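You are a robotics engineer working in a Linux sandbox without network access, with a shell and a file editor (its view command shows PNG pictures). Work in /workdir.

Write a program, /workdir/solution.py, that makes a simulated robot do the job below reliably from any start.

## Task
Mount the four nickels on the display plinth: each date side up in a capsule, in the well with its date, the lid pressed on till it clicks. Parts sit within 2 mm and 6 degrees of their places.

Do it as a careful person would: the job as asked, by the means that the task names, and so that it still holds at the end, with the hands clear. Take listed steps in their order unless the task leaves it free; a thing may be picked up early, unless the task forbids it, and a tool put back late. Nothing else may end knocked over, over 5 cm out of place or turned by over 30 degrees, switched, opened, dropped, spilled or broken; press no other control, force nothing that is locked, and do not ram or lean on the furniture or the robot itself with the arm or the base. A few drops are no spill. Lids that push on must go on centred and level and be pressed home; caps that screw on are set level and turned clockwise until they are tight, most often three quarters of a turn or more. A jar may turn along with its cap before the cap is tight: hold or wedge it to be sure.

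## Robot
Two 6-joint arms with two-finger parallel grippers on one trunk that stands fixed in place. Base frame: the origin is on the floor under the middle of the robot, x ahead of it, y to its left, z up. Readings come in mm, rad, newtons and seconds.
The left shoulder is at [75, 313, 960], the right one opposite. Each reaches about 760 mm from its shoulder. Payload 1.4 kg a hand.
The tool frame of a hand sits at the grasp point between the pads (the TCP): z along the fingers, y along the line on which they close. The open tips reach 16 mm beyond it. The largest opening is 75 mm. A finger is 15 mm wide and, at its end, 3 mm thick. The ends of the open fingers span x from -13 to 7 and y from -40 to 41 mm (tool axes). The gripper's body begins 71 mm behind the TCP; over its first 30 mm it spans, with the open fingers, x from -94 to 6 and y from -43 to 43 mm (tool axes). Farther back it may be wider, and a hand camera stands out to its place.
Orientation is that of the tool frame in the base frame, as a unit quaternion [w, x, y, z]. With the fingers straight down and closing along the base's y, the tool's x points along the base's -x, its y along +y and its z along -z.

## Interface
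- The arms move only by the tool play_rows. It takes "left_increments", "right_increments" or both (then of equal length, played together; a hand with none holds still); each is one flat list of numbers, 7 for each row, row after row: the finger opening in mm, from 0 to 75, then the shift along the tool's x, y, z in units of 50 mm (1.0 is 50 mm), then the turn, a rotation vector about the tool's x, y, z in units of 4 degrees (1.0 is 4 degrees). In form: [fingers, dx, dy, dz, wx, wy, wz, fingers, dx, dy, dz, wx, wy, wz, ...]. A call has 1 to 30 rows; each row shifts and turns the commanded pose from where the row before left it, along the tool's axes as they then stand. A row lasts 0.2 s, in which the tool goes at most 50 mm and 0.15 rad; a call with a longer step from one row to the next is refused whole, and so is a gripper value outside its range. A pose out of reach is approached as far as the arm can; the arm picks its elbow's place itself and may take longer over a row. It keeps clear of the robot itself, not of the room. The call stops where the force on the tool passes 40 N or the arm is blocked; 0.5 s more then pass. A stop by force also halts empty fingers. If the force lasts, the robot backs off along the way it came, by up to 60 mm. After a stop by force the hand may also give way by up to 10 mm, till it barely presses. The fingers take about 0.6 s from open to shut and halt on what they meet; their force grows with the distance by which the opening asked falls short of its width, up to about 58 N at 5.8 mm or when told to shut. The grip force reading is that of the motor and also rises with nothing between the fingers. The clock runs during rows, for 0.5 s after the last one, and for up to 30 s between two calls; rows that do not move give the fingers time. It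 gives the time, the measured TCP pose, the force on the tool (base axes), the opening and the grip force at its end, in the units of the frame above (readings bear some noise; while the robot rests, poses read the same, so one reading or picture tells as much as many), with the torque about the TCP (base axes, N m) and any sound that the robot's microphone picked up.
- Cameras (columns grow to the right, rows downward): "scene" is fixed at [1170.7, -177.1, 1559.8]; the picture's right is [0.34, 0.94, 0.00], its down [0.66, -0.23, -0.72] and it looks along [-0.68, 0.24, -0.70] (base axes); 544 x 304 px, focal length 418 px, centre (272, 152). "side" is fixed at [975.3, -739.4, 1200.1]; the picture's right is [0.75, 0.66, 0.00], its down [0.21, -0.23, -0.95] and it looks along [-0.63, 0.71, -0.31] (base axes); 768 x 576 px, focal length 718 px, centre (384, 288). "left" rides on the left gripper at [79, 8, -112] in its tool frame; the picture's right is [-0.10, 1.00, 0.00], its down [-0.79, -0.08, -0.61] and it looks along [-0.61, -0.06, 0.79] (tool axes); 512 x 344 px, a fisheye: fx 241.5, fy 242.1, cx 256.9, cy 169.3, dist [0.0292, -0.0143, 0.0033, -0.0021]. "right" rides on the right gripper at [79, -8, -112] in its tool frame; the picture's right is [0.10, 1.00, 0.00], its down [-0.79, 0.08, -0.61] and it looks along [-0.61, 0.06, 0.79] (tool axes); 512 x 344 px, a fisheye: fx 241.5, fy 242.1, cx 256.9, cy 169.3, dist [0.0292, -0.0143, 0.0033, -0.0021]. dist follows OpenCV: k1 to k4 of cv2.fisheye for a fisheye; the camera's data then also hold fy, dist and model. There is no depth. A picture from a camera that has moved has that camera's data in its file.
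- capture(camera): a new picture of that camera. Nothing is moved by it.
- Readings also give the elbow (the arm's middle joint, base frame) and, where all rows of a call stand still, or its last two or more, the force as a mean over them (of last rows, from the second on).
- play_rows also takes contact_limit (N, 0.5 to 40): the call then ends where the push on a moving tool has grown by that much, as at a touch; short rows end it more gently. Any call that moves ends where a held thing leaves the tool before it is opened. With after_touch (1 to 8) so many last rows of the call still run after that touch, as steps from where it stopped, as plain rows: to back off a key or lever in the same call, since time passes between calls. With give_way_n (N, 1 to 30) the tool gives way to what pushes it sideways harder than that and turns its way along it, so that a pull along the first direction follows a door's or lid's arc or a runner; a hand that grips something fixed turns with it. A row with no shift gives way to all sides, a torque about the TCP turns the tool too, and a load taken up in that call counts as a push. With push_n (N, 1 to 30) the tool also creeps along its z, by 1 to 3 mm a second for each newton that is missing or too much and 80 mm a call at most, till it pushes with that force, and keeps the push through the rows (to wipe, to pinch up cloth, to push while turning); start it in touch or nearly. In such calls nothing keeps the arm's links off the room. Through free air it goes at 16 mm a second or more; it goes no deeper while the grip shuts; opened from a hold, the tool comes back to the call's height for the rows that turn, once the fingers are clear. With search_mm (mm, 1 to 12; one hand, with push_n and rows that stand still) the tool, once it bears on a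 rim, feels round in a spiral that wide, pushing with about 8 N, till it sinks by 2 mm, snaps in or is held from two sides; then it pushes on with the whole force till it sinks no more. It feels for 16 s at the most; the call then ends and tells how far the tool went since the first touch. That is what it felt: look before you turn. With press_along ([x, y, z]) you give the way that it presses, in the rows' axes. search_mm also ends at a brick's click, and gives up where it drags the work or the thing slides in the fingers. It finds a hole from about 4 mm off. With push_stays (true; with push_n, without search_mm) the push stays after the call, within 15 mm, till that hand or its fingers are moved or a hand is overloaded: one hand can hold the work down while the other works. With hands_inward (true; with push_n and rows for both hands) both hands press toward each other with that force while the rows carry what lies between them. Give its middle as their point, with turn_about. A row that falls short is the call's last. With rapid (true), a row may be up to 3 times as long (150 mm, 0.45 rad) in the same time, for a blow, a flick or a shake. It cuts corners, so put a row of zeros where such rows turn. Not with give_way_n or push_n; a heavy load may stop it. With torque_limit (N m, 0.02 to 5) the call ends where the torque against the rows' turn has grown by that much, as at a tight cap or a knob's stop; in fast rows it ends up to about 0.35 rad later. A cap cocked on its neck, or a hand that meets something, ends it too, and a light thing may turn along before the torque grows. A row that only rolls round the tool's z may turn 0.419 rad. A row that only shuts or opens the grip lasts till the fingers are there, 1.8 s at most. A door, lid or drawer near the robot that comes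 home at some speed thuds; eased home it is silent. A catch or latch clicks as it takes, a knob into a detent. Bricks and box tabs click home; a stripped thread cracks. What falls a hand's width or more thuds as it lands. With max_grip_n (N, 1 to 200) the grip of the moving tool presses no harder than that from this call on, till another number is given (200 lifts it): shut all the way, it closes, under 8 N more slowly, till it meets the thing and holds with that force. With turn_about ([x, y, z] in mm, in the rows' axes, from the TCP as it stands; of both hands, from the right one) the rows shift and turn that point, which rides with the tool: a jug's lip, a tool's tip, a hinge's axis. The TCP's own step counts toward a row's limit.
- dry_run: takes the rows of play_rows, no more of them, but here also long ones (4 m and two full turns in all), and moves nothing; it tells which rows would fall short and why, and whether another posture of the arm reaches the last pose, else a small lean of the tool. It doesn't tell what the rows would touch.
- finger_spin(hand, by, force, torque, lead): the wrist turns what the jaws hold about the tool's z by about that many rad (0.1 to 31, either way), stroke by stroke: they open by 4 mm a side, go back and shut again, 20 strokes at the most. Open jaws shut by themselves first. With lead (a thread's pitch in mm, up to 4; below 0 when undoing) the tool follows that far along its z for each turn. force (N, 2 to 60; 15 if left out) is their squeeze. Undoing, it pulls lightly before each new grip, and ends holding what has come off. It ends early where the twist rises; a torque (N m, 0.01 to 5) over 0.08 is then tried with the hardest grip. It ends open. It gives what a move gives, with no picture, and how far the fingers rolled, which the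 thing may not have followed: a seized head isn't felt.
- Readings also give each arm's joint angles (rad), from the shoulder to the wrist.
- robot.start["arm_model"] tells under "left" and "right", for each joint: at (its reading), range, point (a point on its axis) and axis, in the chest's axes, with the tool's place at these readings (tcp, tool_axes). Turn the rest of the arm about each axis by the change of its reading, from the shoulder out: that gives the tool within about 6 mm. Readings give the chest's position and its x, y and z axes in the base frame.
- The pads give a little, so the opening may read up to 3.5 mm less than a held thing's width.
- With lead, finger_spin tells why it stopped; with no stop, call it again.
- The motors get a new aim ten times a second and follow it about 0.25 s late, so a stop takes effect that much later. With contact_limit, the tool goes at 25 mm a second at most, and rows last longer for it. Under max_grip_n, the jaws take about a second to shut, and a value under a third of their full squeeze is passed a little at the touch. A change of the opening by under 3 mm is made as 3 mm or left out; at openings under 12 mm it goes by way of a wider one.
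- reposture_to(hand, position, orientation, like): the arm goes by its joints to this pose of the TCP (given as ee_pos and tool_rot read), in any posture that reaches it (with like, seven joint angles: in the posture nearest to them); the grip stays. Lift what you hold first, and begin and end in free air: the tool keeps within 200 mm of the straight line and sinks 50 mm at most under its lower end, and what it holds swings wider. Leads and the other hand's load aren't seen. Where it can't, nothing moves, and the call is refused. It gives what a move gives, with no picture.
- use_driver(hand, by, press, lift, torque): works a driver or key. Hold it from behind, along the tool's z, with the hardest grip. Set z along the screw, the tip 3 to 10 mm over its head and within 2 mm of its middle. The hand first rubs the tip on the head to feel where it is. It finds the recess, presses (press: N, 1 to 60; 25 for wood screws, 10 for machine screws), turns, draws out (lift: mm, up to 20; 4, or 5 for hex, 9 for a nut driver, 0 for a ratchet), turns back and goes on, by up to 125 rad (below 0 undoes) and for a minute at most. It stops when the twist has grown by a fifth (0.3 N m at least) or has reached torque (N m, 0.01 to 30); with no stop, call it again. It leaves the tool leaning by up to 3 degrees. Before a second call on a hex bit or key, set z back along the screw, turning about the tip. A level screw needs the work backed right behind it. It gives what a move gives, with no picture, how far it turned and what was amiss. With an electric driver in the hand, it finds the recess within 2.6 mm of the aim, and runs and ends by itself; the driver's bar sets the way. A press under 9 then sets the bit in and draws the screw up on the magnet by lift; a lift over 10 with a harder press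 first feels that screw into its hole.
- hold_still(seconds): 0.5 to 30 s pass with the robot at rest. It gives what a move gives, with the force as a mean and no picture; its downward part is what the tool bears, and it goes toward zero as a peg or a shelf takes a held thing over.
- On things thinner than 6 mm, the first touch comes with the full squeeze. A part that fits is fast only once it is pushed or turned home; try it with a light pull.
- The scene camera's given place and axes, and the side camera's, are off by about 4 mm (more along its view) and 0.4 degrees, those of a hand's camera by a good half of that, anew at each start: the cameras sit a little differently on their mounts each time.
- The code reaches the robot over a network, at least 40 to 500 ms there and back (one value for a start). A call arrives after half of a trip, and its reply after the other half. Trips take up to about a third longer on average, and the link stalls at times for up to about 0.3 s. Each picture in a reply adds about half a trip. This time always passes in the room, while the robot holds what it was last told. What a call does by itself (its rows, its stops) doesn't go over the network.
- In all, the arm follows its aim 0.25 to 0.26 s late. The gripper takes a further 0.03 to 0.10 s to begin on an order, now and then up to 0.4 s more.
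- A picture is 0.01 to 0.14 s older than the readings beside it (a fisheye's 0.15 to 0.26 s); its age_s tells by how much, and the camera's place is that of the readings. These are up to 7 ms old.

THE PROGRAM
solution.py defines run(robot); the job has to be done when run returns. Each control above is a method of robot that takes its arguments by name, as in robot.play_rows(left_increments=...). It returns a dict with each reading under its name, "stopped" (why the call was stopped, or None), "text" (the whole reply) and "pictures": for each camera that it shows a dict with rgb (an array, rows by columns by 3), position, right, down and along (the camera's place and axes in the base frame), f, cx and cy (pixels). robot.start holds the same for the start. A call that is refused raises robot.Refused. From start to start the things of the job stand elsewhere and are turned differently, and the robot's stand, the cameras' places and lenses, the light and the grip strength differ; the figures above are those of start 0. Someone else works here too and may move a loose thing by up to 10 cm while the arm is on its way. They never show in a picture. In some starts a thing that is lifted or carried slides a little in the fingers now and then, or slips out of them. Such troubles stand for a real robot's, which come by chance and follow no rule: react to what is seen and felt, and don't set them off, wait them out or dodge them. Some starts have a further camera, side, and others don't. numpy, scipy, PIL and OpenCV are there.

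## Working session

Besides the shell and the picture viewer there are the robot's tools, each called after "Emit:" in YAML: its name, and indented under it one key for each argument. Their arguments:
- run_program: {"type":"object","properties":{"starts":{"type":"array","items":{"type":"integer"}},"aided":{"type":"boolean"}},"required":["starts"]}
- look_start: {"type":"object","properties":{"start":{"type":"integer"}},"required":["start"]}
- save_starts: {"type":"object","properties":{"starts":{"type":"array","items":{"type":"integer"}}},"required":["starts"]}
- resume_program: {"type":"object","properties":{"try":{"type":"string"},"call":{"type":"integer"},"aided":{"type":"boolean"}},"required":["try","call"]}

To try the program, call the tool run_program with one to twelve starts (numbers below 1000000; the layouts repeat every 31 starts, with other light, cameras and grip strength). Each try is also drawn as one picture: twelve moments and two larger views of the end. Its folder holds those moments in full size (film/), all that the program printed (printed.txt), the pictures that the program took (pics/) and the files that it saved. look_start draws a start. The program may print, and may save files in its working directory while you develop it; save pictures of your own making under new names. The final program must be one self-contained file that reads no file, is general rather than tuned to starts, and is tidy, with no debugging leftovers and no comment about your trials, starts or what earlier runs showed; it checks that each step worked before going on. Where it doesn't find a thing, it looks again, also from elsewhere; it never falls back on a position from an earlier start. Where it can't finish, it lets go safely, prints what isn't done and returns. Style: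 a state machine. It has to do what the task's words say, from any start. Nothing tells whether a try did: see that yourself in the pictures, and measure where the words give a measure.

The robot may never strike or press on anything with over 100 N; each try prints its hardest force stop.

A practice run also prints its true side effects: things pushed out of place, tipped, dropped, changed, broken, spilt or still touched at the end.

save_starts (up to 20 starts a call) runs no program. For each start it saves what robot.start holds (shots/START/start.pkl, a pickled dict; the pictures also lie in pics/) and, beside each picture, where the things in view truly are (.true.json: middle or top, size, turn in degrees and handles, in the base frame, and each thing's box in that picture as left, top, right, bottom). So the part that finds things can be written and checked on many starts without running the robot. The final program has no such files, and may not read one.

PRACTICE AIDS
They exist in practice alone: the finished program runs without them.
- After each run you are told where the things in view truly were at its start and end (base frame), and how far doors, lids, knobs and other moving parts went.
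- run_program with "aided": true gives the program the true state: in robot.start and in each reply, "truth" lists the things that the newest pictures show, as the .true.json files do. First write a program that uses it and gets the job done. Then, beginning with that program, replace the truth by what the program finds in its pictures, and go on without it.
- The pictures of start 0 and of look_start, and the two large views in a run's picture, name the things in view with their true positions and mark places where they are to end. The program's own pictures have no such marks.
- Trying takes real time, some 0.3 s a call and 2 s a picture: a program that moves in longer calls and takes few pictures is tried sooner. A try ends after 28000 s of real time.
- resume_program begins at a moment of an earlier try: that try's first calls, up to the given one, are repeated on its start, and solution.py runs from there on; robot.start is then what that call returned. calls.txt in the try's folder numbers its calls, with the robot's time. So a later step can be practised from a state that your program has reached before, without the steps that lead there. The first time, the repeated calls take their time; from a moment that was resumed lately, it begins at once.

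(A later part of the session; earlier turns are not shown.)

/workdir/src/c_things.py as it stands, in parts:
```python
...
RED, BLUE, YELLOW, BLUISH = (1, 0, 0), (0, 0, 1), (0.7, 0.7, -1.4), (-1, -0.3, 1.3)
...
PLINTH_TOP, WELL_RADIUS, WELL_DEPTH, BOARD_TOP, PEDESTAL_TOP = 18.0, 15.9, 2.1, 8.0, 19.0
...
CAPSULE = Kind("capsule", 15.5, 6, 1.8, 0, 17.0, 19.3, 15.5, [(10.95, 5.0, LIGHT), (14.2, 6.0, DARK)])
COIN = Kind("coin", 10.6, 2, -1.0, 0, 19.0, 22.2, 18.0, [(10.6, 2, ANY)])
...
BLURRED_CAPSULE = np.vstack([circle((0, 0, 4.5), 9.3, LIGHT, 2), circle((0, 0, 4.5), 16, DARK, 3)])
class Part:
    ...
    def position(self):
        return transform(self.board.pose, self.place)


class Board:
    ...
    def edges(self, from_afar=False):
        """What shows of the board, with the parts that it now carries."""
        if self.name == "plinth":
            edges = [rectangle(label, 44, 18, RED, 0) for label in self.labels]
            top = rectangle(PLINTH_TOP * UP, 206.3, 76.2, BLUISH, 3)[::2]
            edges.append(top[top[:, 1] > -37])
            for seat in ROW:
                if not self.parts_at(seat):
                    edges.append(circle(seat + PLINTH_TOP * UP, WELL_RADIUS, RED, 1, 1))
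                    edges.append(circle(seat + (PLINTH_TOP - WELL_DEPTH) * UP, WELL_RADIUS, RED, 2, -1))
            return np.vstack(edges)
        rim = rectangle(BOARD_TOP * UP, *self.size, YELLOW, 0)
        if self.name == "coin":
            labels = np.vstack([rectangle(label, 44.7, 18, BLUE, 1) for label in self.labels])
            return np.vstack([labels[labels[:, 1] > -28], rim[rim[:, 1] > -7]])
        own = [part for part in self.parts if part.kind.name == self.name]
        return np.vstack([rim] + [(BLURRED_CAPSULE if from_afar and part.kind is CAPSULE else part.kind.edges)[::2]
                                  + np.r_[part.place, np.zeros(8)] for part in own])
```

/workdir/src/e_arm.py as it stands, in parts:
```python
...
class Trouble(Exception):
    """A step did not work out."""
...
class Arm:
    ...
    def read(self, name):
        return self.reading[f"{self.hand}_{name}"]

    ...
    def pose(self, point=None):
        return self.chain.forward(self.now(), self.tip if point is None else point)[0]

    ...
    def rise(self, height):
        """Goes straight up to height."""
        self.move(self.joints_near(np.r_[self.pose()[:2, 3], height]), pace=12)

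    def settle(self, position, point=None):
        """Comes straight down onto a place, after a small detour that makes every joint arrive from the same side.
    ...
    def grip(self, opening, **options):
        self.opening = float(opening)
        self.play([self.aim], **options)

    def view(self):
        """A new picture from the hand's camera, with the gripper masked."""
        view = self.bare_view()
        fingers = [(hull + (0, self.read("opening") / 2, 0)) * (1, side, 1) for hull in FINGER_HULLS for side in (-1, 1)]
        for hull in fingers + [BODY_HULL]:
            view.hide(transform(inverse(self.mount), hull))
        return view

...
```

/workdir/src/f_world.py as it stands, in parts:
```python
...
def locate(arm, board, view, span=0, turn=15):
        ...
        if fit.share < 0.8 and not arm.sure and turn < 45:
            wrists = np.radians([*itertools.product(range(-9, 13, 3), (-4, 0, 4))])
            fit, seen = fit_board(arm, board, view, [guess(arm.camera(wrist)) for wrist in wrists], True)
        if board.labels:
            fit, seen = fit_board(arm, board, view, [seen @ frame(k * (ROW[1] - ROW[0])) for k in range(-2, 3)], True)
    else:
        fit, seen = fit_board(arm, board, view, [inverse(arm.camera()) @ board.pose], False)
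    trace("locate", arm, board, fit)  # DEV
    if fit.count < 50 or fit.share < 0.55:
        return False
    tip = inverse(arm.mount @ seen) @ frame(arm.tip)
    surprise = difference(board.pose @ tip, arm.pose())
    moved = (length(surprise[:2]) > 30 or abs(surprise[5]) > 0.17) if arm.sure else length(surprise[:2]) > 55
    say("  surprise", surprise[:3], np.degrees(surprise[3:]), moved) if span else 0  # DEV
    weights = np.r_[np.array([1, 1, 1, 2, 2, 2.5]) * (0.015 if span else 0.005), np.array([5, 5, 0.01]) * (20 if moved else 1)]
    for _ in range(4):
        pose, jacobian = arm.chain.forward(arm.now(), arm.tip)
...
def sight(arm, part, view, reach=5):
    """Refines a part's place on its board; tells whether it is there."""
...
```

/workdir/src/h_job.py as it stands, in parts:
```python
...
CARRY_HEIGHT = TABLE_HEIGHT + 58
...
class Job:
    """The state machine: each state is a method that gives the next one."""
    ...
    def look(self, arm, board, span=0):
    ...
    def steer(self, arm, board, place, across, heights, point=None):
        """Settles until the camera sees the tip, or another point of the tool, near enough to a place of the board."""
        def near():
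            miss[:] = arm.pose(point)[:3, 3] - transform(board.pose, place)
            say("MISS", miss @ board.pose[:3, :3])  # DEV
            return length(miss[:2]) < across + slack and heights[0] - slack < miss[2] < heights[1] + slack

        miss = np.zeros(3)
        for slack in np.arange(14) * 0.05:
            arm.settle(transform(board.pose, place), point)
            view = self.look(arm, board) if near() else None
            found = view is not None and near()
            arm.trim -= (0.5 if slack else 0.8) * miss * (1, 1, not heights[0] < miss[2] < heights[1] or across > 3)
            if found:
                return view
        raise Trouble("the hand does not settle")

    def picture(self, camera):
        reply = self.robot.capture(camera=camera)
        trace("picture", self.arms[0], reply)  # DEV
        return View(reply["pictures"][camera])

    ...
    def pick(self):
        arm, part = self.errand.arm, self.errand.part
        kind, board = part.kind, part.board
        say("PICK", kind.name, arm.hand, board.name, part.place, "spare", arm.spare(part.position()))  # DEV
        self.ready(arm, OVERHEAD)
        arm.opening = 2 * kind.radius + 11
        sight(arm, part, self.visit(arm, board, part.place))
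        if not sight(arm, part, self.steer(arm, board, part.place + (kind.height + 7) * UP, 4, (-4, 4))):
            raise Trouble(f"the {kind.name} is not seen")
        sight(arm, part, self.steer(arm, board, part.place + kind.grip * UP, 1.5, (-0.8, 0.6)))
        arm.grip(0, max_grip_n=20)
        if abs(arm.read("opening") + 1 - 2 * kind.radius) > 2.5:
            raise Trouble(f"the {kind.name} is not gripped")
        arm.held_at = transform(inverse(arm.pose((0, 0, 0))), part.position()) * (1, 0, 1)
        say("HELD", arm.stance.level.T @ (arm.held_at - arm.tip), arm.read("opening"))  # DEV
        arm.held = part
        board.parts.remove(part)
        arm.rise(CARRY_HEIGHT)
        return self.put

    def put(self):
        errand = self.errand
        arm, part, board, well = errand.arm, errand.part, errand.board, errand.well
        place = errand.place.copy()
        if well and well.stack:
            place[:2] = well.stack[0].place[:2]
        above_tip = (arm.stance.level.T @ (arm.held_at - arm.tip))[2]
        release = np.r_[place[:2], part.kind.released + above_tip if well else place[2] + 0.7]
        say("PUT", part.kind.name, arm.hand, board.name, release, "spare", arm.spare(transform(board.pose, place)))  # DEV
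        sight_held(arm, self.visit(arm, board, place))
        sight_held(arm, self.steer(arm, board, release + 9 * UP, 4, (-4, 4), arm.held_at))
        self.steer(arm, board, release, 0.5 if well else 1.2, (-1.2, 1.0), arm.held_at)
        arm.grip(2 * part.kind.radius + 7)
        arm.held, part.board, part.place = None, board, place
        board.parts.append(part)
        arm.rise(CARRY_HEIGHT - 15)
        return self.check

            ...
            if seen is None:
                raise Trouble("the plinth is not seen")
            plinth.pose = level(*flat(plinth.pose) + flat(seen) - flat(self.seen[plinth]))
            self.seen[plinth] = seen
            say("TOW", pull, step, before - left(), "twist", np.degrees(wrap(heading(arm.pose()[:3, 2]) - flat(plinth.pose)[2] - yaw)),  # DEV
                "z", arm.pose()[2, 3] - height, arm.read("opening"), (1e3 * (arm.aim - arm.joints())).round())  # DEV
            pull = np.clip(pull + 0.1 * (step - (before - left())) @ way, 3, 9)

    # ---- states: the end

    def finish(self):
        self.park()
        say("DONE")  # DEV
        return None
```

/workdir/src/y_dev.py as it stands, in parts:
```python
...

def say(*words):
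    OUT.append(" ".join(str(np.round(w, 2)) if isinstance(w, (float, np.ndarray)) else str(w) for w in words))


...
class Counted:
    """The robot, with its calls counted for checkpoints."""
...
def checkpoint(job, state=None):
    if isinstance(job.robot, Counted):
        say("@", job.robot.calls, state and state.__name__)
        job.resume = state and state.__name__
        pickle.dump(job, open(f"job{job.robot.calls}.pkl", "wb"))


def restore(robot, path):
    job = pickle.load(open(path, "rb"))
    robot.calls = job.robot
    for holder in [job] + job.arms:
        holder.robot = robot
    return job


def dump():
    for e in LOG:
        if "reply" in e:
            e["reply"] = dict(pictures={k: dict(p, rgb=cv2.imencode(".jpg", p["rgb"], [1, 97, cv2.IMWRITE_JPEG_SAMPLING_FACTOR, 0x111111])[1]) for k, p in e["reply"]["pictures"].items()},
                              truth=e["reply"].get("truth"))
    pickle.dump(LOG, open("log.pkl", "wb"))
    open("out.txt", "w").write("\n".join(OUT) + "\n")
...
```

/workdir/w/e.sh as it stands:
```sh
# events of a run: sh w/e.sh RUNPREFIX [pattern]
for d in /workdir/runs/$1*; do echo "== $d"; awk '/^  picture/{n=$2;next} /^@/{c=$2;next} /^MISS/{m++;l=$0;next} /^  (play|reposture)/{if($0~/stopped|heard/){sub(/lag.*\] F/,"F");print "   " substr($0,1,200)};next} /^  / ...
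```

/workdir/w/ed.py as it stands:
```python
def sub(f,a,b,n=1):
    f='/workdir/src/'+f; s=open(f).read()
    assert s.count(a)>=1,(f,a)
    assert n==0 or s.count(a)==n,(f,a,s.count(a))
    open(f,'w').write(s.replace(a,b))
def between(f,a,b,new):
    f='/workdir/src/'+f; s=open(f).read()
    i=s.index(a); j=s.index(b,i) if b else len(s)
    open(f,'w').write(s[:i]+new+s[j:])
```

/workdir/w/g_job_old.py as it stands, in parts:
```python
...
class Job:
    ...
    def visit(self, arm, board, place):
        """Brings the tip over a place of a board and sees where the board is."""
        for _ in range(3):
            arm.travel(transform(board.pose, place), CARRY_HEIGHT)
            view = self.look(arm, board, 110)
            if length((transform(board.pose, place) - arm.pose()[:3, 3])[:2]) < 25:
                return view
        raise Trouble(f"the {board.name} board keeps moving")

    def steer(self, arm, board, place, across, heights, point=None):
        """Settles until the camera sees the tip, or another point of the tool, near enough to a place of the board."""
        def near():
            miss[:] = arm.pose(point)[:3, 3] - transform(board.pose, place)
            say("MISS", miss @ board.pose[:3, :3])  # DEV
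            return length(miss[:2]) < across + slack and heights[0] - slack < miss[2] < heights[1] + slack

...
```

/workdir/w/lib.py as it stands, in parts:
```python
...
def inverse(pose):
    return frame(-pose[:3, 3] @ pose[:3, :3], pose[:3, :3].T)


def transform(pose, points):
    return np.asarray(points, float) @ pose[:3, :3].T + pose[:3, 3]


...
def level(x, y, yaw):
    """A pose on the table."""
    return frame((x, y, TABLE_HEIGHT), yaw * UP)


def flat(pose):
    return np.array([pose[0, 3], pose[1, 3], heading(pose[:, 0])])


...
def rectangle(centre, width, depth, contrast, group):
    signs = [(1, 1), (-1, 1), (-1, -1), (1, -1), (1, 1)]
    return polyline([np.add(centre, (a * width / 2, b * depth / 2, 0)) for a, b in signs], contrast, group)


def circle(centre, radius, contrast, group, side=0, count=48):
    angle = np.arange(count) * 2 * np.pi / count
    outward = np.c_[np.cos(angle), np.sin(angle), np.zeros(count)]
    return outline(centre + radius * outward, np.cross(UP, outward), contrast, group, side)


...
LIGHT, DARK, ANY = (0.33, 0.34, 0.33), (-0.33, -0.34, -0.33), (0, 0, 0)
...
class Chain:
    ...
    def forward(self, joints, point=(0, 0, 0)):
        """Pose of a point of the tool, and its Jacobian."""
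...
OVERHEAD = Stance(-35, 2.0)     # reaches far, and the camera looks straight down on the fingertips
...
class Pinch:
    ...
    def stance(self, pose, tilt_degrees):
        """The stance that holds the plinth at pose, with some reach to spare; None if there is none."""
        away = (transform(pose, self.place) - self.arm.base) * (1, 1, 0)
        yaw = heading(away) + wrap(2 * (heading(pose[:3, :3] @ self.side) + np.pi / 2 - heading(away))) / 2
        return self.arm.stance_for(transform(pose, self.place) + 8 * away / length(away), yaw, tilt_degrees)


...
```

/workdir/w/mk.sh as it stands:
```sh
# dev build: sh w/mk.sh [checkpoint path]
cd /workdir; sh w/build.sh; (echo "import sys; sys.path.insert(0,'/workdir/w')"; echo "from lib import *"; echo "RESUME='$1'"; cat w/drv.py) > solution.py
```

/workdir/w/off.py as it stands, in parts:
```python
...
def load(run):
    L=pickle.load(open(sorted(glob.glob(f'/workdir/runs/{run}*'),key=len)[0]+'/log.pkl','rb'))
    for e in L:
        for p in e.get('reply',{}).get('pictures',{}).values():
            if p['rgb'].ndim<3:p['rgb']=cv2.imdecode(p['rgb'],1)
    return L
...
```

```bash
cd /workdir/w; cat > t15.py <<'E'
from off import *
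R,ch=pickle.load(open('/workdir/runs/025_start2/R.pkl','rb'))
P=lambda q:ch.forward(q,OVERHEAD.tip)[0][:3,3]
for al in (0.6,0.8,1.0,0.4):
    r=[x for x in R if x[0]==al]
    e=np.array([x[2]-x[1] for x in r])*1e3;d=np.array([x[3]-x[1] for x in r])*1e3
    E=np.array([P(x[2])-P(x[1]) for x in r]);D=np.array([P(x[3])-P(x[1]) for x in r]);C=np.array([P(x[4])-P(x[3]) for x in r[3::4]])
    g=(e*d).sum(0)/(e*e).sum(0);G=(E*D).sum(0)/(E*E).sum(0)
    print(al,'joint gain',g,'e',e.std(0),'res',(d-g*e).std(0));print('   tip gain',G,'wanted',E.std(0),'left mean',(D-E).mean(0),'sd',(D-E).std(0),'creep',np.sqrt((C**2).mean(0)))
for x in R[22:34]:print(((x[2]-x[1])*1e3).round(1),((x[3]-x[1])*1e3).round(1))
E
python t15.py
```

```text
0.6 joint gain [0.53 0.23 0.99 1.08 0.33 1.39] e [ 1.66  6.42 16.03 10.01  1.06  2.49] res [1.35 1.76 6.61 6.18 0.92 2.3 ]
   tip gain [1.07 0.54 0.96] wanted [1.9  0.91 2.59] left mean [-0.53 -0.1  -0.41] sd [1.17 0.82 2.75] creep [0.29 0.41 0.2 ]
0.8 joint gain [0.86 0.24 0.88 0.93 0.42 1.5 ] e [ 1.99  6.26 18.39 10.95  0.97  2.1 ] res [1.   2.03 7.4  5.53 1.08 1.83]
   tip gain [0.96 0.75 0.93] wanted [2.07 1.09 2.55] left mean [-0.25 -0.65 -1.35] sd [1.11 0.56 2.22] creep [0.43 0.54 0.47]
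1.0 joint gain [0.6  0.15 0.87 1.03 1.3  1.46] e [ 1.74  4.73 12.36  9.02  1.4   2.65] res [1.11 1.19 5.77 5.84 1.31 2.1 ]
   tip gain [0.82 0.61 0.52] wanted [1.53 0.97 2.09] left mean [-0.43 -0.51 -1.36] sd [0.95 0.68 2.08] creep [0.06 0.37 0.16]
0.4 joint gain [0.5  0.2  0.7  0.82 0.27 1.11] e [ 2.38  6.08 16.91  9.87  0.9   1.63] res [0.89 0.97 7.01 5.48 0.81 1.76]
   tip gain [0.74 0.52 0.53] wanted [2.01 1.27 2.81] left mean [-0.6  -0.5  -1.42] sd [1.21 0.74 2.62] creep [0.19 0.42 0.44]
[  1.7   3.9 -13.9   2.8   0.2   1.9] [  0.9   1.8 -14.5   9.1   1.5   1.9]
[ -0.3 -17.6  39.8 -25.8  -1.3  -0. ] [ -2.1  -4.7  35.4 -20.7   0.    1.9]
[  0.2  -0.7 -23.5  10.8  -1.4  -2. ] [  1.4  -1.4 -22.4  14.3  -1.8  -4. ]
[ -0.8  -9.   21.1 -16.1   0.4   2.1] [ -2.   -5.3  32.7 -26.1   1.9   4. ]
[  3.3   7.5 -34.8  19.6  -1.4  -2. ] [  3.    2.4 -23.9  17.3  -0.   -2.1]
[-3.  -0.5  4.7 -7.6 -1.4  0.1] [-2.8  0.   2.9 -3.1 -0.2 -0. ]
[ 1.4 -3.9  2.9 -2.3 -1.2  0.1] [  2.5  -3.4  19.5 -10.3   0.1   1.9]
[ -3.6   7.6 -36.5  19.7  -1.3  -1.8] [ -5.    6.  -43.5  29.1   0.2  -1.8]
[  3.3   1.4  15.3 -17.2  -1.4   0.1] [  1.4   1.3   9.4 -12.3   0.   -1.9]
[ 0.1 -6.1 13.4 -6.3 -1.4  2. ] [-1.7 -0.8  5.6  7.1  0.2  0. ]
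[  0.5   0.4   4.2 -15.5  -1.6   2. ] [ -0.2  -1.    1.8 -13.8  -0.2  -0.1]
[ 2.5 -6.9 11.2 -2.3 -1.4  2.1] [ 2.   0.6  5.4  3.1  0.1 -0. ]
```

```bash
cd /workdir/w; python - <<'E'
from ed import *
between('c_things.py','''        rim = rectangle(BOARD_TOP * UP''',None,'''        edges = [rectangle(BOARD_TOP * UP, *self.size, YELLOW, 0)]
        if self.name == "coin":
            labels = np.vstack([rectangle(label, 44.7, 18, BLUE, 1) for label in self.labels])
            edges = [labels[labels[:, 1] > -28], edges[0][edges[0][:, 1] > -7]]
        for part in self.parts:
            if part.kind.name == self.name and not (from_afar and part.kind is COIN):
                rings = BLURRED_CAPSULE if from_afar and part.kind is CAPSULE else part.kind.edges
                edges.append(rings[::2] + np.r_[part.place, np.zeros(8)])
        return np.vstack(edges)
''')
sub('f_world.py','if fit.count < 50 or fit.share < 0.55:','if fit.count < (50 if span else 30) or fit.share < 0.55:')
between('h_job.py','''        miss = np.zeros(3)
''','''    def picture(self''','''        miss = np.zeros(3)
        for attempt in range(20):
            slack = 0.04 * attempt
            arm.settle(transform(board.pose, place), point)
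            view = self.look(arm, board) if near() else None
            found = view is not None and near()
            arm.trim -= max(0.25, 0.7 / (1 + attempt)) * miss * (1, 1, not heights[0] < miss[2] < heights[1] or across > 3)
            if found:
                return view
        raise Trouble("the hand does not settle")

''')
between('h_job.py','''        sight(arm, part, self.steer(arm, board, part.place + kind.grip * UP''','''        arm.held = part
''','''        for _ in range(3):
            if arm.opening == 0:
                arm.grip(2 * kind.radius + 11)
            sight(arm, part, self.steer(arm, board, part.place + kind.grip * UP, 1.5, (-1.0, 0.6)))
            arm.grip(0, max_grip_n=20)
            arm.held_at = transform(inverse(arm.pose((0, 0, 0))), part.position()) * (1, 0, 1)
            say("HELD", arm.stance.level.T @ (arm.held_at - arm.tip), arm.read("opening"))  # DEV
            if arm.grips(kind) and arm.held_height() + kind.grip < 2:
                break
        if not arm.grips(kind):
            arm.grip(2 * kind.radius + 11)
            raise Trouble(f"the {kind.name} is not gripped")
''')
sub('e_arm.py','''    def view(self):''','''    def grips(self, kind):
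        return abs(self.read("opening") + 1 - 2 * kind.radius) < 2.5

    def held_height(self):
        """Of the held part's underside over the tip."""
        return (self.stance.level.T @ (self.held_at - self.tip))[2]

    def view(self):''')
sub('h_job.py','''        above_tip = (arm.stance.level.T @ (arm.held_at - arm.tip))[2]
        release = np.r_[place[:2], part.kind.released + above_tip if well''','''        release = np.r_[place[:2], part.kind.released + arm.held_height() if well''')
sub('h_job.py','0.5 if well else 1.2, (-1.2, 1.0), arm.held_at)','0.6 if well else 1.2, (-2.0, 1.0), arm.held_at)')
sub('h_job.py','''    # ---- states: the end
''','''    # ---- states: after trouble

    def recover(self):
        arm = self.active
        if arm:
            if arm.held and not arm.grips(arm.held.kind):
                raise Fatal("lost part")  # DEV
            if not arm.held and arm.read("opening") > 8:
                arm.grip(min(75, arm.read("opening") + 10))
            arm.rise(max(CARRY_HEIGHT, arm.pose()[2, 3]))
            if arm.held:
                return self.put
        return self.decide

    # ---- states: the end
''')
sub('y_dev.py','def say(','''class Fatal(Exception):
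    pass


def say(''')
E
cat > drv.py <<'E'
import traceback
def run(robot):
    robot=Counted(robot)
    try:
        job=restore(robot,RESUME) if RESUME else Job(robot)
        state=getattr(job,job.resume) if RESUME else job.survey
        n=0
        while state:
            if state.__name__ not in('survey','decide','finish'):checkpoint(job,state)
            try: state=state()
            except Trouble as t:
                say("TROUBLE",state.__name__,t);print(state.__name__,str(t)[:60]);n+=1
                state=job.recover if n<4 else None
    except Exception: say("CRASH",traceback.format_exc()[-400:].replace('\n','|'));print(traceback.format_exc()[-100:])
    finally: dump()
E
sh mk.sh
```

```text
(no output)
```

Emit:
run_program:
  starts: [2,3,10,8]
  aided: true

```text
start 2: the program ran to its end; ended at 902 s after 399 calls; force stops 0; side effects: none; picture: runs/026_start2/film.png
truly, at the start (base frame, mm): display plinth middle [673.0, -46.0, 769.0], turned -13.0 degrees; coin capsule middle [427.0, 153.0, 780.0], turned -81.0 degrees; old nickel middle [466.0, -28.0, 780.0], turned -117.0 degrees; coin capsule middle [435.0, 98.0, 780.0], turned -81.0 degrees; dark war nickel middle [472.0, -128.0, 780.0], turned -92.0 degrees; coin capsule middle [486.0, 162.0, 780.0], turned -81.0 degrees; shiny nickel middle [464.0, 22.0, 780.0], turned -67.0 degrees; coin capsule middle [494.0, 107.0, 780.0], turned -81.0 degrees; modern nickel middle [469.0, -78.0, 780.0], turned -42.0 degrees; capsule lid middle [521.0, -215.0, 781.0], turned -106.0 degrees; capsule lid middle [505.0, -269.0, 781.0], turned -106.0 degrees; capsule lid middle [578.0, -232.0, 781.0], turned -106.0 degrees; capsule lid middle [562.0, -286.0, 781.0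], turned -106.0 degrees; find board middle [456.0, -54.0, 769.0], turned -87.0 degrees; lid board middle [542.0, -251.0, 771.0], turned -106.0 degrees; capsule board middle [460.0, 130.0, 768.0], turned -81.0 degrees
truly, at the end (base frame, mm): display plinth middle [580.0, -76.0, 769.0], turned -68.0 degrees; coin capsule middle [581.0, -48.0, 778.0], turned -107.0 degrees; old nickel middle [466.0, -28.0, 780.0], turned -117.0 degrees; coin capsule middle [619.0, -141.0, 778.0], turned -119.0 degrees; dark war nickel middle [581.0, -48.0, 779.0], turned -86.0 degrees; coin capsule middle [486.0, 162.0, 780.0], turned -81.0 degrees; shiny nickel middle [601.0, -94.0, 779.0], turned -89.0 degrees; coin capsule middle [601.0, -94.0, 778.0], turned -103.0 degrees; modern nickel middle [619.0, -141.0, 779.0], turned -57.0 degrees; capsule lid middle [582.0, -48.0, 782.0], turned -91.0 degrees; capsule lid middle [619.0, -141.0, 782.0], turned -89.0 degrees; capsule lid middle [578.0, -232.0, 781.0], turned -106.0 degrees; capsule lid middle [601.0, -94.0, 781.0], turned -91.0 degrees; find board middle [456.0, -54.0, 769.0], turned -87.0 degrees; lid board middle [542.0, -251.0, 771.0], turned -106.0 degrees; scale power button middle [828.0, -152.0, 775.0], slid to -0.0 (shut 0.0, open 2.0)
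truly, parts that move: coin case lid turns from 0 (shut) to 105 (open) degrees: -0 at the start, -0 to -0 on the way, -0 at the end; scale power button slides from 0 (shut) to 2 (open) mm: -0 at the start, -0 to -0 on the way, -0 at the end; scale tare button slides from 0 (shut) to 2 (open) mm: -0 at the start, -0 to -0 on the way, -0 at the end
press the lid does not click
press the lid does not click
^^^^^^^^^^^^^^^^^^^^^^^^^^^^^^^^^^^^^^^^^^^^^^^^^^^^^^
ValueError: min() iterable argument is empty

start 3: the program ran to its end; ended at 669 s after 241 calls; force stops 0; side effects: capsule is still touched; capsule lid is still touched; picture: runs/026_start3/film.png
truly, at the start (base frame, mm): display plinth middle [622.0, -63.0, 769.0], turned 152.0 degrees; coin capsule middle [423.0, 182.0, 780.0], turned -103.0 degrees; old nickel middle [443.0, -24.0, 780.0], turned -125.0 degrees; coin capsule middle [410.0, 128.0, 780.0], turned -103.0 degrees; dark war nickel middle [433.0, -123.0, 780.0], turned -100.0 degrees; coin capsule middle [481.0, 168.0, 780.0], turned -103.0 degrees; shiny nickel middle [447.0, 26.0, 780.0], turned -75.0 degrees; coin capsule middle [468.0, 114.0, 780.0], turned -103.0 degrees; modern nickel middle [438.0, -74.0, 780.0], turned -50.0 degrees; capsule lid middle [525.0, -246.0, 781.0], turned -81.0 degrees; capsule lid middle [534.0, -301.0, 781.0], turned -81.0 degrees; capsule lid middle [584.0, -237.0, 781.0], turned -81.0 degrees; capsule lid middle [593.0, -292.0, 781.0], turned -81.0 degrees; capsule board middle [445.0, 148.0, 768.0], turned -103.0 degrees; lid board middle [559.0, -269.0, 771.0], turned -81.0 degrees
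truly, at the end (base frame, mm): display plinth middle [587.0, -70.0, 769.0], turned 138.0 degrees; coin capsule middle [524.0, -29.0, 778.0], turned -116.0 degrees; old nickel middle [443.0, -24.0, 780.0], turned -125.0 degrees; coin capsule middle [637.0, -128.0, 787.0], turned -145.0 degrees; dark war nickel middle [433.0, -123.0, 780.0], turned -100.0 degrees; coin capsule middle [481.0, 168.0, 780.0], turned -103.0 degrees; shiny nickel middle [447.0, 26.0, 780.0], turned -75.0 degrees; coin capsule middle [468.0, 114.0, 780.0], turned -103.0 degrees; modern nickel middle [524.0, -29.0, 779.0], turned -39.0 degrees; capsule lid middle [532.0, -243.0, 781.0], turned -83.0 degrees; capsule lid middle [539.0, -299.0, 781.0], turned -83.0 degrees; capsule lid middle [594.0, -231.0, 782.0], turned -81.0 degrees; capsule lid middle [598.0, -291.0, 781.0], turned -83.0 degrees; lid board middle [565.0, -267.0, 771.0], turned -83.0 degrees; scale power button middle [828.0, -152.0, 775.0], slid to -0.0 (shut 0.0, open 2.0); scale tare button middle [828.0, -208.0, 775.0], slid to -0.0 (shut 0.0, open 2.0)
truly, parts that move: coin case lid turns from 0 (shut) to 105 (open) degrees: -0 at the start, -0 to -0 on the way, -0 at the end; scale power button slides from 0 (shut) to 2 (open) mm: -0 at the start, -0 to -0 on the way, -0 at the end; scale tare button slides from 0 (shut) to 2 (open) mm: -0 at the start, -0 to -0 on the way, -0 at the end
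put the hand does not settle
put the hand does not settle
put the hand does not settle
put the hand does not settle

start 10: the program ran to its end; ended at 1543 s after 1110 calls; force stops 0; side effects: none; picture: runs/026_start10/film.png
truly, at the start (base frame, mm): display plinth middle [511.0, 64.0, 769.0], turned 169.0 degrees; coin capsule middle [451.0, 270.0, 780.0], turned -104.0 degrees; old nickel middle [340.0, 78.0, 780.0], turned -127.0 degrees; coin capsule middle [437.0, 216.0, 780.0], turned -104.0 degrees; dark war nickel middle [327.0, -21.0, 780.0], turned -102.0 degrees; coin capsule middle [509.0, 256.0, 780.0], turned -104.0 degrees; shiny nickel middle [346.0, 128.0, 780.0], turned -77.0 degrees; coin capsule middle [495.0, 201.0, 780.0], turned -104.0 degrees; modern nickel middle [334.0, 29.0, 780.0], turned -52.0 degrees; capsule lid middle [420.0, -80.0, 781.0], turned -81.0 degrees; capsule lid middle [429.0, -135.0, 781.0], turned -81.0 degrees; capsule lid middle [479.0, -70.0, 781.0], turned -81.0 degrees; capsule lid middle [488.0, -125.0, 781.0], turned -81.0 degrees; find board middle [325.0, 55.0, 769.0], turned -97.0 degrees; capsule board middle [473.0, 236.0, 768.0], turned -104.0 degrees; lid board middle [454.0, -102.0, 771.0], turned -81.0 degrees
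truly, at the end (base frame, mm): display plinth middle [511.0, 64.0, 769.0], turned 169.0 degrees; coin capsule middle [534.0, 48.0, 778.0], turned -124.0 degrees; old nickel middle [583.0, 39.0, 779.0], turned -105.0 degrees; coin capsule middle [583.0, 38.0, 778.0], turned -108.0 degrees; dark war nickel middle [534.0, 48.0, 779.0], turned -77.0 degrees; coin capsule middle [436.0, 68.0, 778.0], turned -139.0 degrees; shiny nickel middle [485.0, 58.0, 779.0], turned -70.0 degrees; coin capsule middle [485.0, 58.0, 778.0], turned -123.0 degrees; modern nickel middle [436.0, 67.0, 779.0], turned -48.0 degrees; capsule lid middle [583.0, 38.0, 781.0], turned -61.0 degrees; capsule lid middle [485.0, 58.0, 781.0], turned -61.0 degrees; capsule lid middle [534.0, 48.0, 781.0], turned -76.0 degrees; capsule lid middle [436.0, 68.0, 781.0], turned -76.0 degrees; capsule board middle [473.0, 236.0, 768.0], turned -104.0 degrees; find board middle [325.0, 55.0, 769.0], turned -97.0 degrees; lid board middle [454.0, -102.0, 771.0], turned -81.0 degrees
truly, parts that move: coin case lid turns from 0 (shut) to 105 (open) degrees: -0 at the start, -0 to -0 on the way, -0 at the end; scale power button slides from 0 (shut) to 2 (open) mm: -0 at the start, -0 to -0 on the way, -0 at the end; scale tare button slides from 0 (shut) to 2 (open) mm: -0 at the start, -0 to -0 on the way, -0 at the end

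start 8: the program ran to its end; ended at 1024 s after 496 calls; force stops 0; side effects: capsule lid is still touched; picture: runs/026_start8/film.png
truly, at the start (base frame, mm): display plinth middle [614.0, 29.0, 769.0], turned 9.0 degrees; coin capsule middle [458.0, 244.0, 780.0], turned -107.0 degrees; old nickel middle [462.0, 25.0, 780.0], turned -120.0 degrees; coin capsule middle [442.0, 190.0, 780.0], turned -107.0 degrees; dark war nickel middle [462.0, -75.0, 780.0], turned -95.0 degrees; coin capsule middle [516.0, 226.0, 780.0], turned -107.0 degrees; shiny nickel middle [462.0, 75.0, 780.0], turned -70.0 degrees; coin capsule middle [499.0, 173.0, 780.0], turned -107.0 degrees; modern nickel middle [462.0, -25.0, 780.0], turned -45.0 degrees; capsule lid middle [513.0, -158.0, 781.0], turned -122.0 degrees; capsule lid middle [483.0, -206.0, 781.0], turned -122.0 degrees; capsule lid middle [564.0, -190.0, 781.0], turned -122.0 degrees; capsule lid middle [534.0, -238.0, 781.0], turned -122.0 degrees; capsule board middle [479.0, 208.0, 768.0], turned -107.0 degrees; lid board middle [524.0, -198.0, 771.0], turned -122.0 degrees
truly, at the end (base frame, mm): display plinth middle [583.0, 19.0, 769.0], turned 60.0 degrees; coin capsule middle [585.0, 47.0, 778.0], turned -119.0 degrees; old nickel middle [461.0, 25.0, 780.0], turned -120.0 degrees; coin capsule middle [610.0, 90.0, 778.0], turned -105.0 degrees; dark war nickel middle [560.0, 4.0, 779.0], turned -78.0 degrees; coin capsule middle [516.0, 226.0, 780.0], turned -107.0 degrees; shiny nickel middle [585.0, 47.0, 779.0], turned -62.0 degrees; coin capsule middle [560.0, 3.0, 778.0], turned -122.0 degrees; modern nickel middle [610.0, 90.0, 779.0], turned -24.0 degrees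; capsule lid middle [621.0, 72.0, 823.0], turned -86.0 degrees; capsule lid middle [560.0, 3.0, 781.0], turned -99.0 degrees; capsule lid middle [564.0, -190.0, 781.0], turned -122.0 degrees; capsule lid middle [534.0, -238.0, 781.0], turned -122.0 degrees; coin case lid middle [719.0, 185.0, 785.0], turned to -0.0 degrees (shut 0.0, open 105.0); coin case middle [720.0, 185.0, 770.0], turned -90.0 degrees; nickel middle [752.0, 169.0, 773.0], turned -70.0 degrees
truly, parts that move: scale tare button slides from 0 (shut) to 2 (open) mm: -0 at the start, -0 to -0 on the way, -0 at the end; coin case lid turns from 0 (shut) to 105 (open) degrees: -0 at the start, -0 to -0 on the way, -0 at the end; scale power button slides from 0 (shut) to 2 (open) mm: -0 at the start, -0 to -0 on the way, -0 at the end
slide the plinth is not seen
put the plinth board is not seen
put the plinth board is not seen
put the plinth board is not seen
```

```bash
cd /workdir/w; sh e.sh 026_start2 | grep -av "DECIDE\|HELD\|TOW [0-9]\|PICK" | sed 's/truth //;s/coin capsule//;s/capsule lid//' | cut -c1-140; sh e.sh 026_start3 | grep -av "DECIDE\|HELD" | cut -c1-140
```

```text
== /workdir/runs/026_start2
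@24/8 SLIDE 12.0 [-96. -32. -57.] offset [-0.73 -4.31 0. ]
@24/12 PINCH left [-75. -21.95 15.9 ] 36.1 42.0 -0.31 33.8 (5 [0.18 0.15 -1.41])
@78/34 DATES (1, 3, 0, 2) 0.32284188 [0.91 0.95 0.93 0.91] [1.21 1.24 1.13 1.21 1.1 1.17 1.23 1.15]
@99/37 PUT capsule right plinth [75. 12. 17.33] spare 10.11
@119/42 CHECK capsule True [-0.67 -0.7 -0. ]  z 18.0 tilt 0 [-0.5 -1.1] (14 [0.28 -0.67 -1.87])
@131/45 PUT coin right plinth [74.33 11.3 23.28] spare 8.84
@153/51 CHECK coin True [0.63 0.27 0. ] modern nickel z 19.0 tilt 0 [-0.1 -0.2] (18 [0.05 0.42 -0.39])
@168/55 PUT lid right plinth [74.33 11.3 21.13] spare 8.36
@181/60 CHECK lid True [-0.14 -0.17 0. ]  z 22.0 tilt 0 [-0.5 -1.1] (9 [-0.01 -0.03 -0. ])
     play r 436.4 tip [ 624.56 -141.27  786.49] F [3.3, -0.7, 0.6] op 2.7 0.0  heard: snap
@182/62 PRESS 18 False [26. 130. 72. 75. 175. 2.] (12 [0.39 0.52 -0.21])
@182/63 PRESSED True [-1.07 -0.05]  z 22.0 tilt 0 [-0.1 -0.2]
@182/63 TROUBLE press the lid does not click
@213/66 PUT capsule right plinth [-25. 12. 18.79] spare 11.55
@225/71 CHECK capsule True [-0.29 -0.47 -0. ]  z 18.0 tilt 0 [0.7 -0. ] (8 [0.2 -0.08 0.72])
@235/74 PUT coin right plinth [-25.29 11.53 22.8 ] spare 10.28
@256/81 CHECK coin True [-0.73 -0.6 0. ] dark war nickel z 19.0 tilt 0 [0.3 -1. ] (17 [0.23 0.91 -0.46])
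@266/84 PUT lid right plinth [-25.29 11.53 20.87] spare 9.96
@281/90 CHECK lid True [-0.29 -0.32 0. ]  z 22.0 tilt 0 [-0.6 -0.6] (9 [-0.51 -0.1 0.57])
     play r 663.6 tip [589.88 -51.35 784.45] F [-6.7, -0.1, 1.3] op 4.3 0.1  heard: snap
@282/94 PRESS 18 False [29. 134. 61. 93. 176. 2.] (12 [0.86 0.84 -0.88])
@282/95 PRESSED True [-1.16 0.31]  z 22.0 tilt 0 [-0.2 0.3]
@282/95 TROUBLE press the lid does not click
@319/99 PUT capsule right plinth [25. 12. 16.73] spare 9.89
@332/103 CHECK capsule True [0.39 -0.5 -0. ]  z 18.0 tilt 0 [1. -0.9] (9 [0.21 -0.58 1.15])
@343/106 PUT coin right plinth [25.39 11.5 23.16] spare 11.49
@353/110 CHECK coin True [-0.46 0.59 0. ] shiny nickel z 19.0 tilt 0 [0.5 0.4] (6 [0.35 0.41 -0.34])
@363/113 PUT lid right plinth [25.39 11.5 20.64] spare 11.52
@378/119 CHECK lid True [-1. 0.1 0. ]  z 22.0 tilt 0 [0.1 -0.6] (9 [0.16 -0.21 -0.92])
     play r 895.5 tip [603.34 -95.84 777.9 ] F [-3.7, -3.7, 14.6] op 4.3 0.1  heard: snap
@379/123 PRESS 13 True [19. 94. 56. 55. 133. 0.] (11 [-0.11 -0.18 -0.97])
@379/124 PRESSED True [-0.91 0.7 ]  z 21.0 tilt 0 [-0.4 0.7]
@379/124 CRASH le "solution.py", line 13, in run| try: state=state()| ~~~~~^^| File "/workdir/w/lib.py", line 968, in decide| self.errand = 
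== /workdir/runs/026_start3
@25/8 SLIDE 12.0 [-36. -4. -15.] offset [10.84 -1.48 0. ]
@25/12 PINCH left [25. -21.95 15.9 ] 36.1 42.0 -0.06 33.4 (4 [0.16 -0.34 -0.33])
@25/13 TOW 5.5 [-12.05 -1.34 -7.01] [-5.57 -2.61 -4.57] twist -2.37 z -0.33 33.4 [29. 6. 35. 105. -85. -27.]
@25/14 TOW 6.17 [-12.78 0.57 -6.1 ] [-10.92 -4.3 -6.37] twist -2.83 z -0.48 33.6 [28. 10. 43. 124. -81. -22.]
@25/15 TOW 6.34 [-13.04 3.63 -6.24] [-14.47 -2.27 -7.1 ] twist -2.85 z -1.05 33.6 [17. 18. 39. 136. -65. -23.]
@25/16 TOW 6.33 [-5.04 5.19 -2.91] [-3.4 1.95 -2.11] twist -2.36 z -1.46 33.6 [-8. 17. 41. 142. -11. -42.]
@52/22 DATES (1, 3, 0, 2) 0.28083253 [0.9 0.93 0.92 0.86] [1.02 1.15 1.2 1.33 1.16 1.13 1.13 1.13]
@65/22 PICK capsule left capsule [28. 30. 17.] spare 214.04
@74/25 PUT capsule left plinth [75. 12. 17.46] spare 40.3
@86/29 CHECK capsule True [0.04 0.67 -0. ] truth coin capsule z 18.0 tilt 0 [0.7 -0.4] (8 [0.13 0.73 0.15])
@87/29 PICK coin left coin [25. 12. 19.] spare 69.88
@99/33 PUT coin left plinth [75.04 12.67 23.65] spare 35.46
@111/37 CHECK coin True [-0.78 0.08 0. ] truth modern nickel z 19.0 tilt 0 [-0.7 -0.3] (8 [0.43 0.35 0.57])
@112/37 PICK capsule right capsule [-28. 30. 17.] spare 52.24
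@129/40 PUT capsule right plinth [-75. 12. 18.01] spare 8.76
@129/44 TROUBLE put the hand does not settle (23 [-0.2 -0.93 2.8 ])
@157/44 PUT capsule right plinth [-75. 12. 18.01] spare 9.72
@157/46 TROUBLE put the hand does not settle (23 [-1.09 -2.1 3.96])
@183/46 PUT capsule right plinth [-75. 12. 18.01] spare 9.75
@183/48 TROUBLE put the hand does not settle (27 [-0.72 -0.98 3.02])
@213/48 PUT capsule right plinth [-75. 12. 18.01] spare 9.84
@213/50 TROUBLE put the hand does not settle (26 [-0.74 -3.43 5.83])
```

```bash
cd /workdir/w; ls ../runs/026_start3/film | tr '\n' ' '; python - <<'E'
import cv2,glob
im=cv2.imread('/workdir/runs/026_start3/film.png');print(im.shape)
cv2.imwrite('m.png',im[400:])
E
awk '/^@ 181/,/^@ 213/' ../runs/026_start2/out.txt | grep -a "play\|MISS" | head -32 | tail -14 | sed 's/  */ /g; s/\[ /[/g' | cut -c1-150;  awk '/^@ 182/,/^TROUBLE/' ../runs/026_start2/out.txt | grep -a "play\|MISS" | tail -10 | sed 's/  */ /g; s/\[ /[/g' | cut -c1-150
```

```text
00_0s.png 01_30s.png 02_75s.png 03_100s.png 04_111s.png 05_145s.png 06_208s.png 07_263s.png 08_335s.png 09_422s.png 10_584s.png 11_669s.png (1000, 1280, 3)
MISS [-1.79 0.16 2.13]
 play r 443.4 tip [626. -142.12 786.44] lag [0.2 4. -12.6 10.9 -0.6 -4. ] F [-1.1, 0.7, 0.7] op 2.7 0.1 
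MISS [0.41 0.09 -0.06]
MISS [0.39 0.52 -0.21]
 play r 446.2 tip [623.68 -140.93 783.06] lag [3.5 32.2 8.3 13.4 26.6 -2. ] F [-4.9, -0.2, 4.4] op 2.7 0.2 
 play r 448.2 tip [622.94 -140.85 781.36] lag [9.4 55.9 27.5 26.6 60.3 -2. ] F [-2.0, -1.0, 8.0] op 2.7 0.0 
 play r 450.2 tip [622.59 -140.87 780.08] lag [15.3 80.1 42.5 44.5 99.4 2. ] F [-3.3, -2.4, 12.2] op 2.7 0.0 
 play r 452.3 tip [622.35 -140.81 779.12] lag [19. 91.1 70.6 42.2 126.8 2.1] F [-2.3, -2.7, 14.2] op 2.7 0.1 
 play r 454.1 tip [621.64 -140.72 778.07] lag [23.1 120.1 58.1 74.4 156. 2.1] F [-2.2, -3.8, 18.2] op 2.7 0.0 
 play r 455.8 tip [621.1 -140.66 777.72] lag [25.8 130. 72.3 74.6 175.3 2. ] F [-1.1, -4.9, 19.6] op 2.7 0.0 
 play r 460.1 tip [624.87 -141.44 784.51] lag [1. -0.3 5.8 -9.3 7.5 -0.2] F [-1.7, 0.2, 0.8] op 2.7 0.1 
 play r 462.0 tip [621.39 -141.42 790.59] lag [1.2 -26.7 5.2 -2. 6.7 -0. ] F [0.3, 0.8, -1.8] op 2.7 0.1 
 play r 464.4 tip [622.84 -143. 809.91] lag [2.6 -24.6 15.1 4.2 4.7 -0.1] F [5.2, 1.1, -1.0] op 2.7 0.1 
 play r 470.4 tip [428.3 146.03 811.87] lag [5.3 -6.8 -10.2 -1.1 6. 2. ] F [5.1, 3.4, -1.3] op 41.9 0.1 
MISS [0.41 0.09 -0.06]
MISS [0.39 0.52 -0.21]
 play r 446.2 tip [623.68 -140.93 783.06] lag [3.5 32.2 8.3 13.4 26.6 -2. ] F [-4.9, -0.2, 4.4] op 2.7 0.2 
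 play r 448.2 tip [622.94 -140.85 781.36] lag [9.4 55.9 27.5 26.6 60.3 -2. ] F [-2.0, -1.0, 8.0] op 2.7 0.0 
 play r 450.2 tip [622.59 -140.87 780.08] lag [15.3 80.1 42.5 44.5 99.4 2. ] F [-3.3, -2.4, 12.2] op 2.7 0.0 
 play r 452.3 tip [622.35 -140.81 779.12] lag [19. 91.1 70.6 42.2 126.8 2.1] F [-2.3, -2.7, 14.2] op 2.7 0.1 
 play r 454.1 tip [621.64 -140.72 778.07] lag [23.1 120.1 58.1 74.4 156. 2.1] F [-2.2, -3.8, 18.2] op 2.7 0.0 
 play r 455.8 tip [621.1 -140.66 777.72] lag [25.8 130. 72.3 74.6 175.3 2. ] F [-1.1, -4.9, 19.6] op 2.7 0.0 
 play r 460.1 tip [624.87 -141.44 784.51] lag [1. -0.3 5.8 -9.3 7.5 -0.2] F [-1.7, 0.2, 0.8] op 2.7 0.1 
 play r 462.0 tip [621.39 -141.42 790.59] lag [1.2 -26.7 5.2 -2. 6.7 -0. ] F [0.3, 0.8, -1.8] op 2.7 0.1 
```

View /workdir/w/m.png

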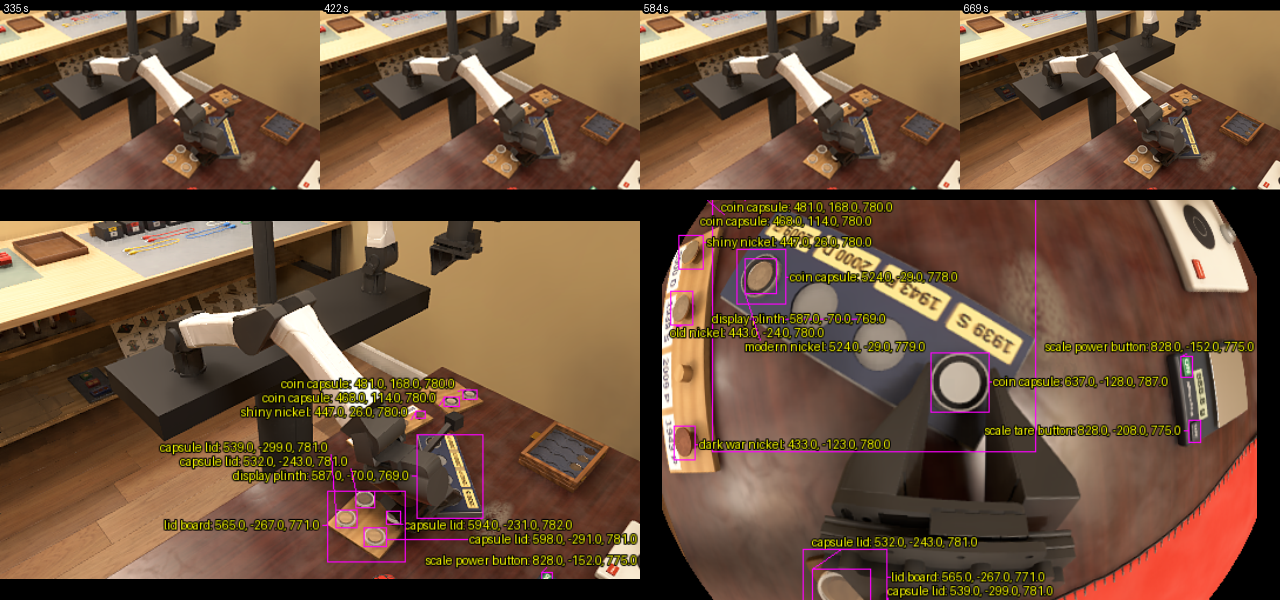

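```bash
cd /workdir/w; cat > t16.py <<'E'
from off import *
L=load('026_start3');E=[e for e in L if e['kind']=='play'];e=E[-1]
pl=[x for x in L if x['kind']=='locate'][-1]['pose'];true=level(587,-70,np.radians(138))
T=true@inverse(pl)@e['tool'];print(T,flat(pl))
P=transform(inverse(T),circle((594,-231,784),17.3,ANY,0,count=8)[:,:3]);print(P)
E
python t16.py; python - <<'E'
import cv2
a=cv2.imread('/workdir/runs/026_start3/film/11_669s.png');print(a.shape)
b=cv2.imread('/workdir/start0/pics/000_side.png');print(b.shape)
cv2.imwrite('/workdir/w/m.png',b)
E
```

```text
[[   0.2     0.96    0.21  636.16]
 [   0.77   -0.29    0.57 -131.4 ]
 [   0.61    0.04   -0.79  801.48]
 [   0.      0.      0.      1.  ]] [583.31 -76.47   2.38]
[[ -92.25    4.31  -48.12]
 [ -83.89   -4.08  -42.21]
 [ -82.5   -17.24  -41.88]
 [ -88.9   -27.47  -47.34]
 [ -99.34  -28.77  -55.37]
 [-107.7   -20.38  -61.29]
 [-109.09   -7.21  -61.61]
 [-102.69    3.01  -56.16]]
(400, 640, 3)
(576, 768, 3)
```

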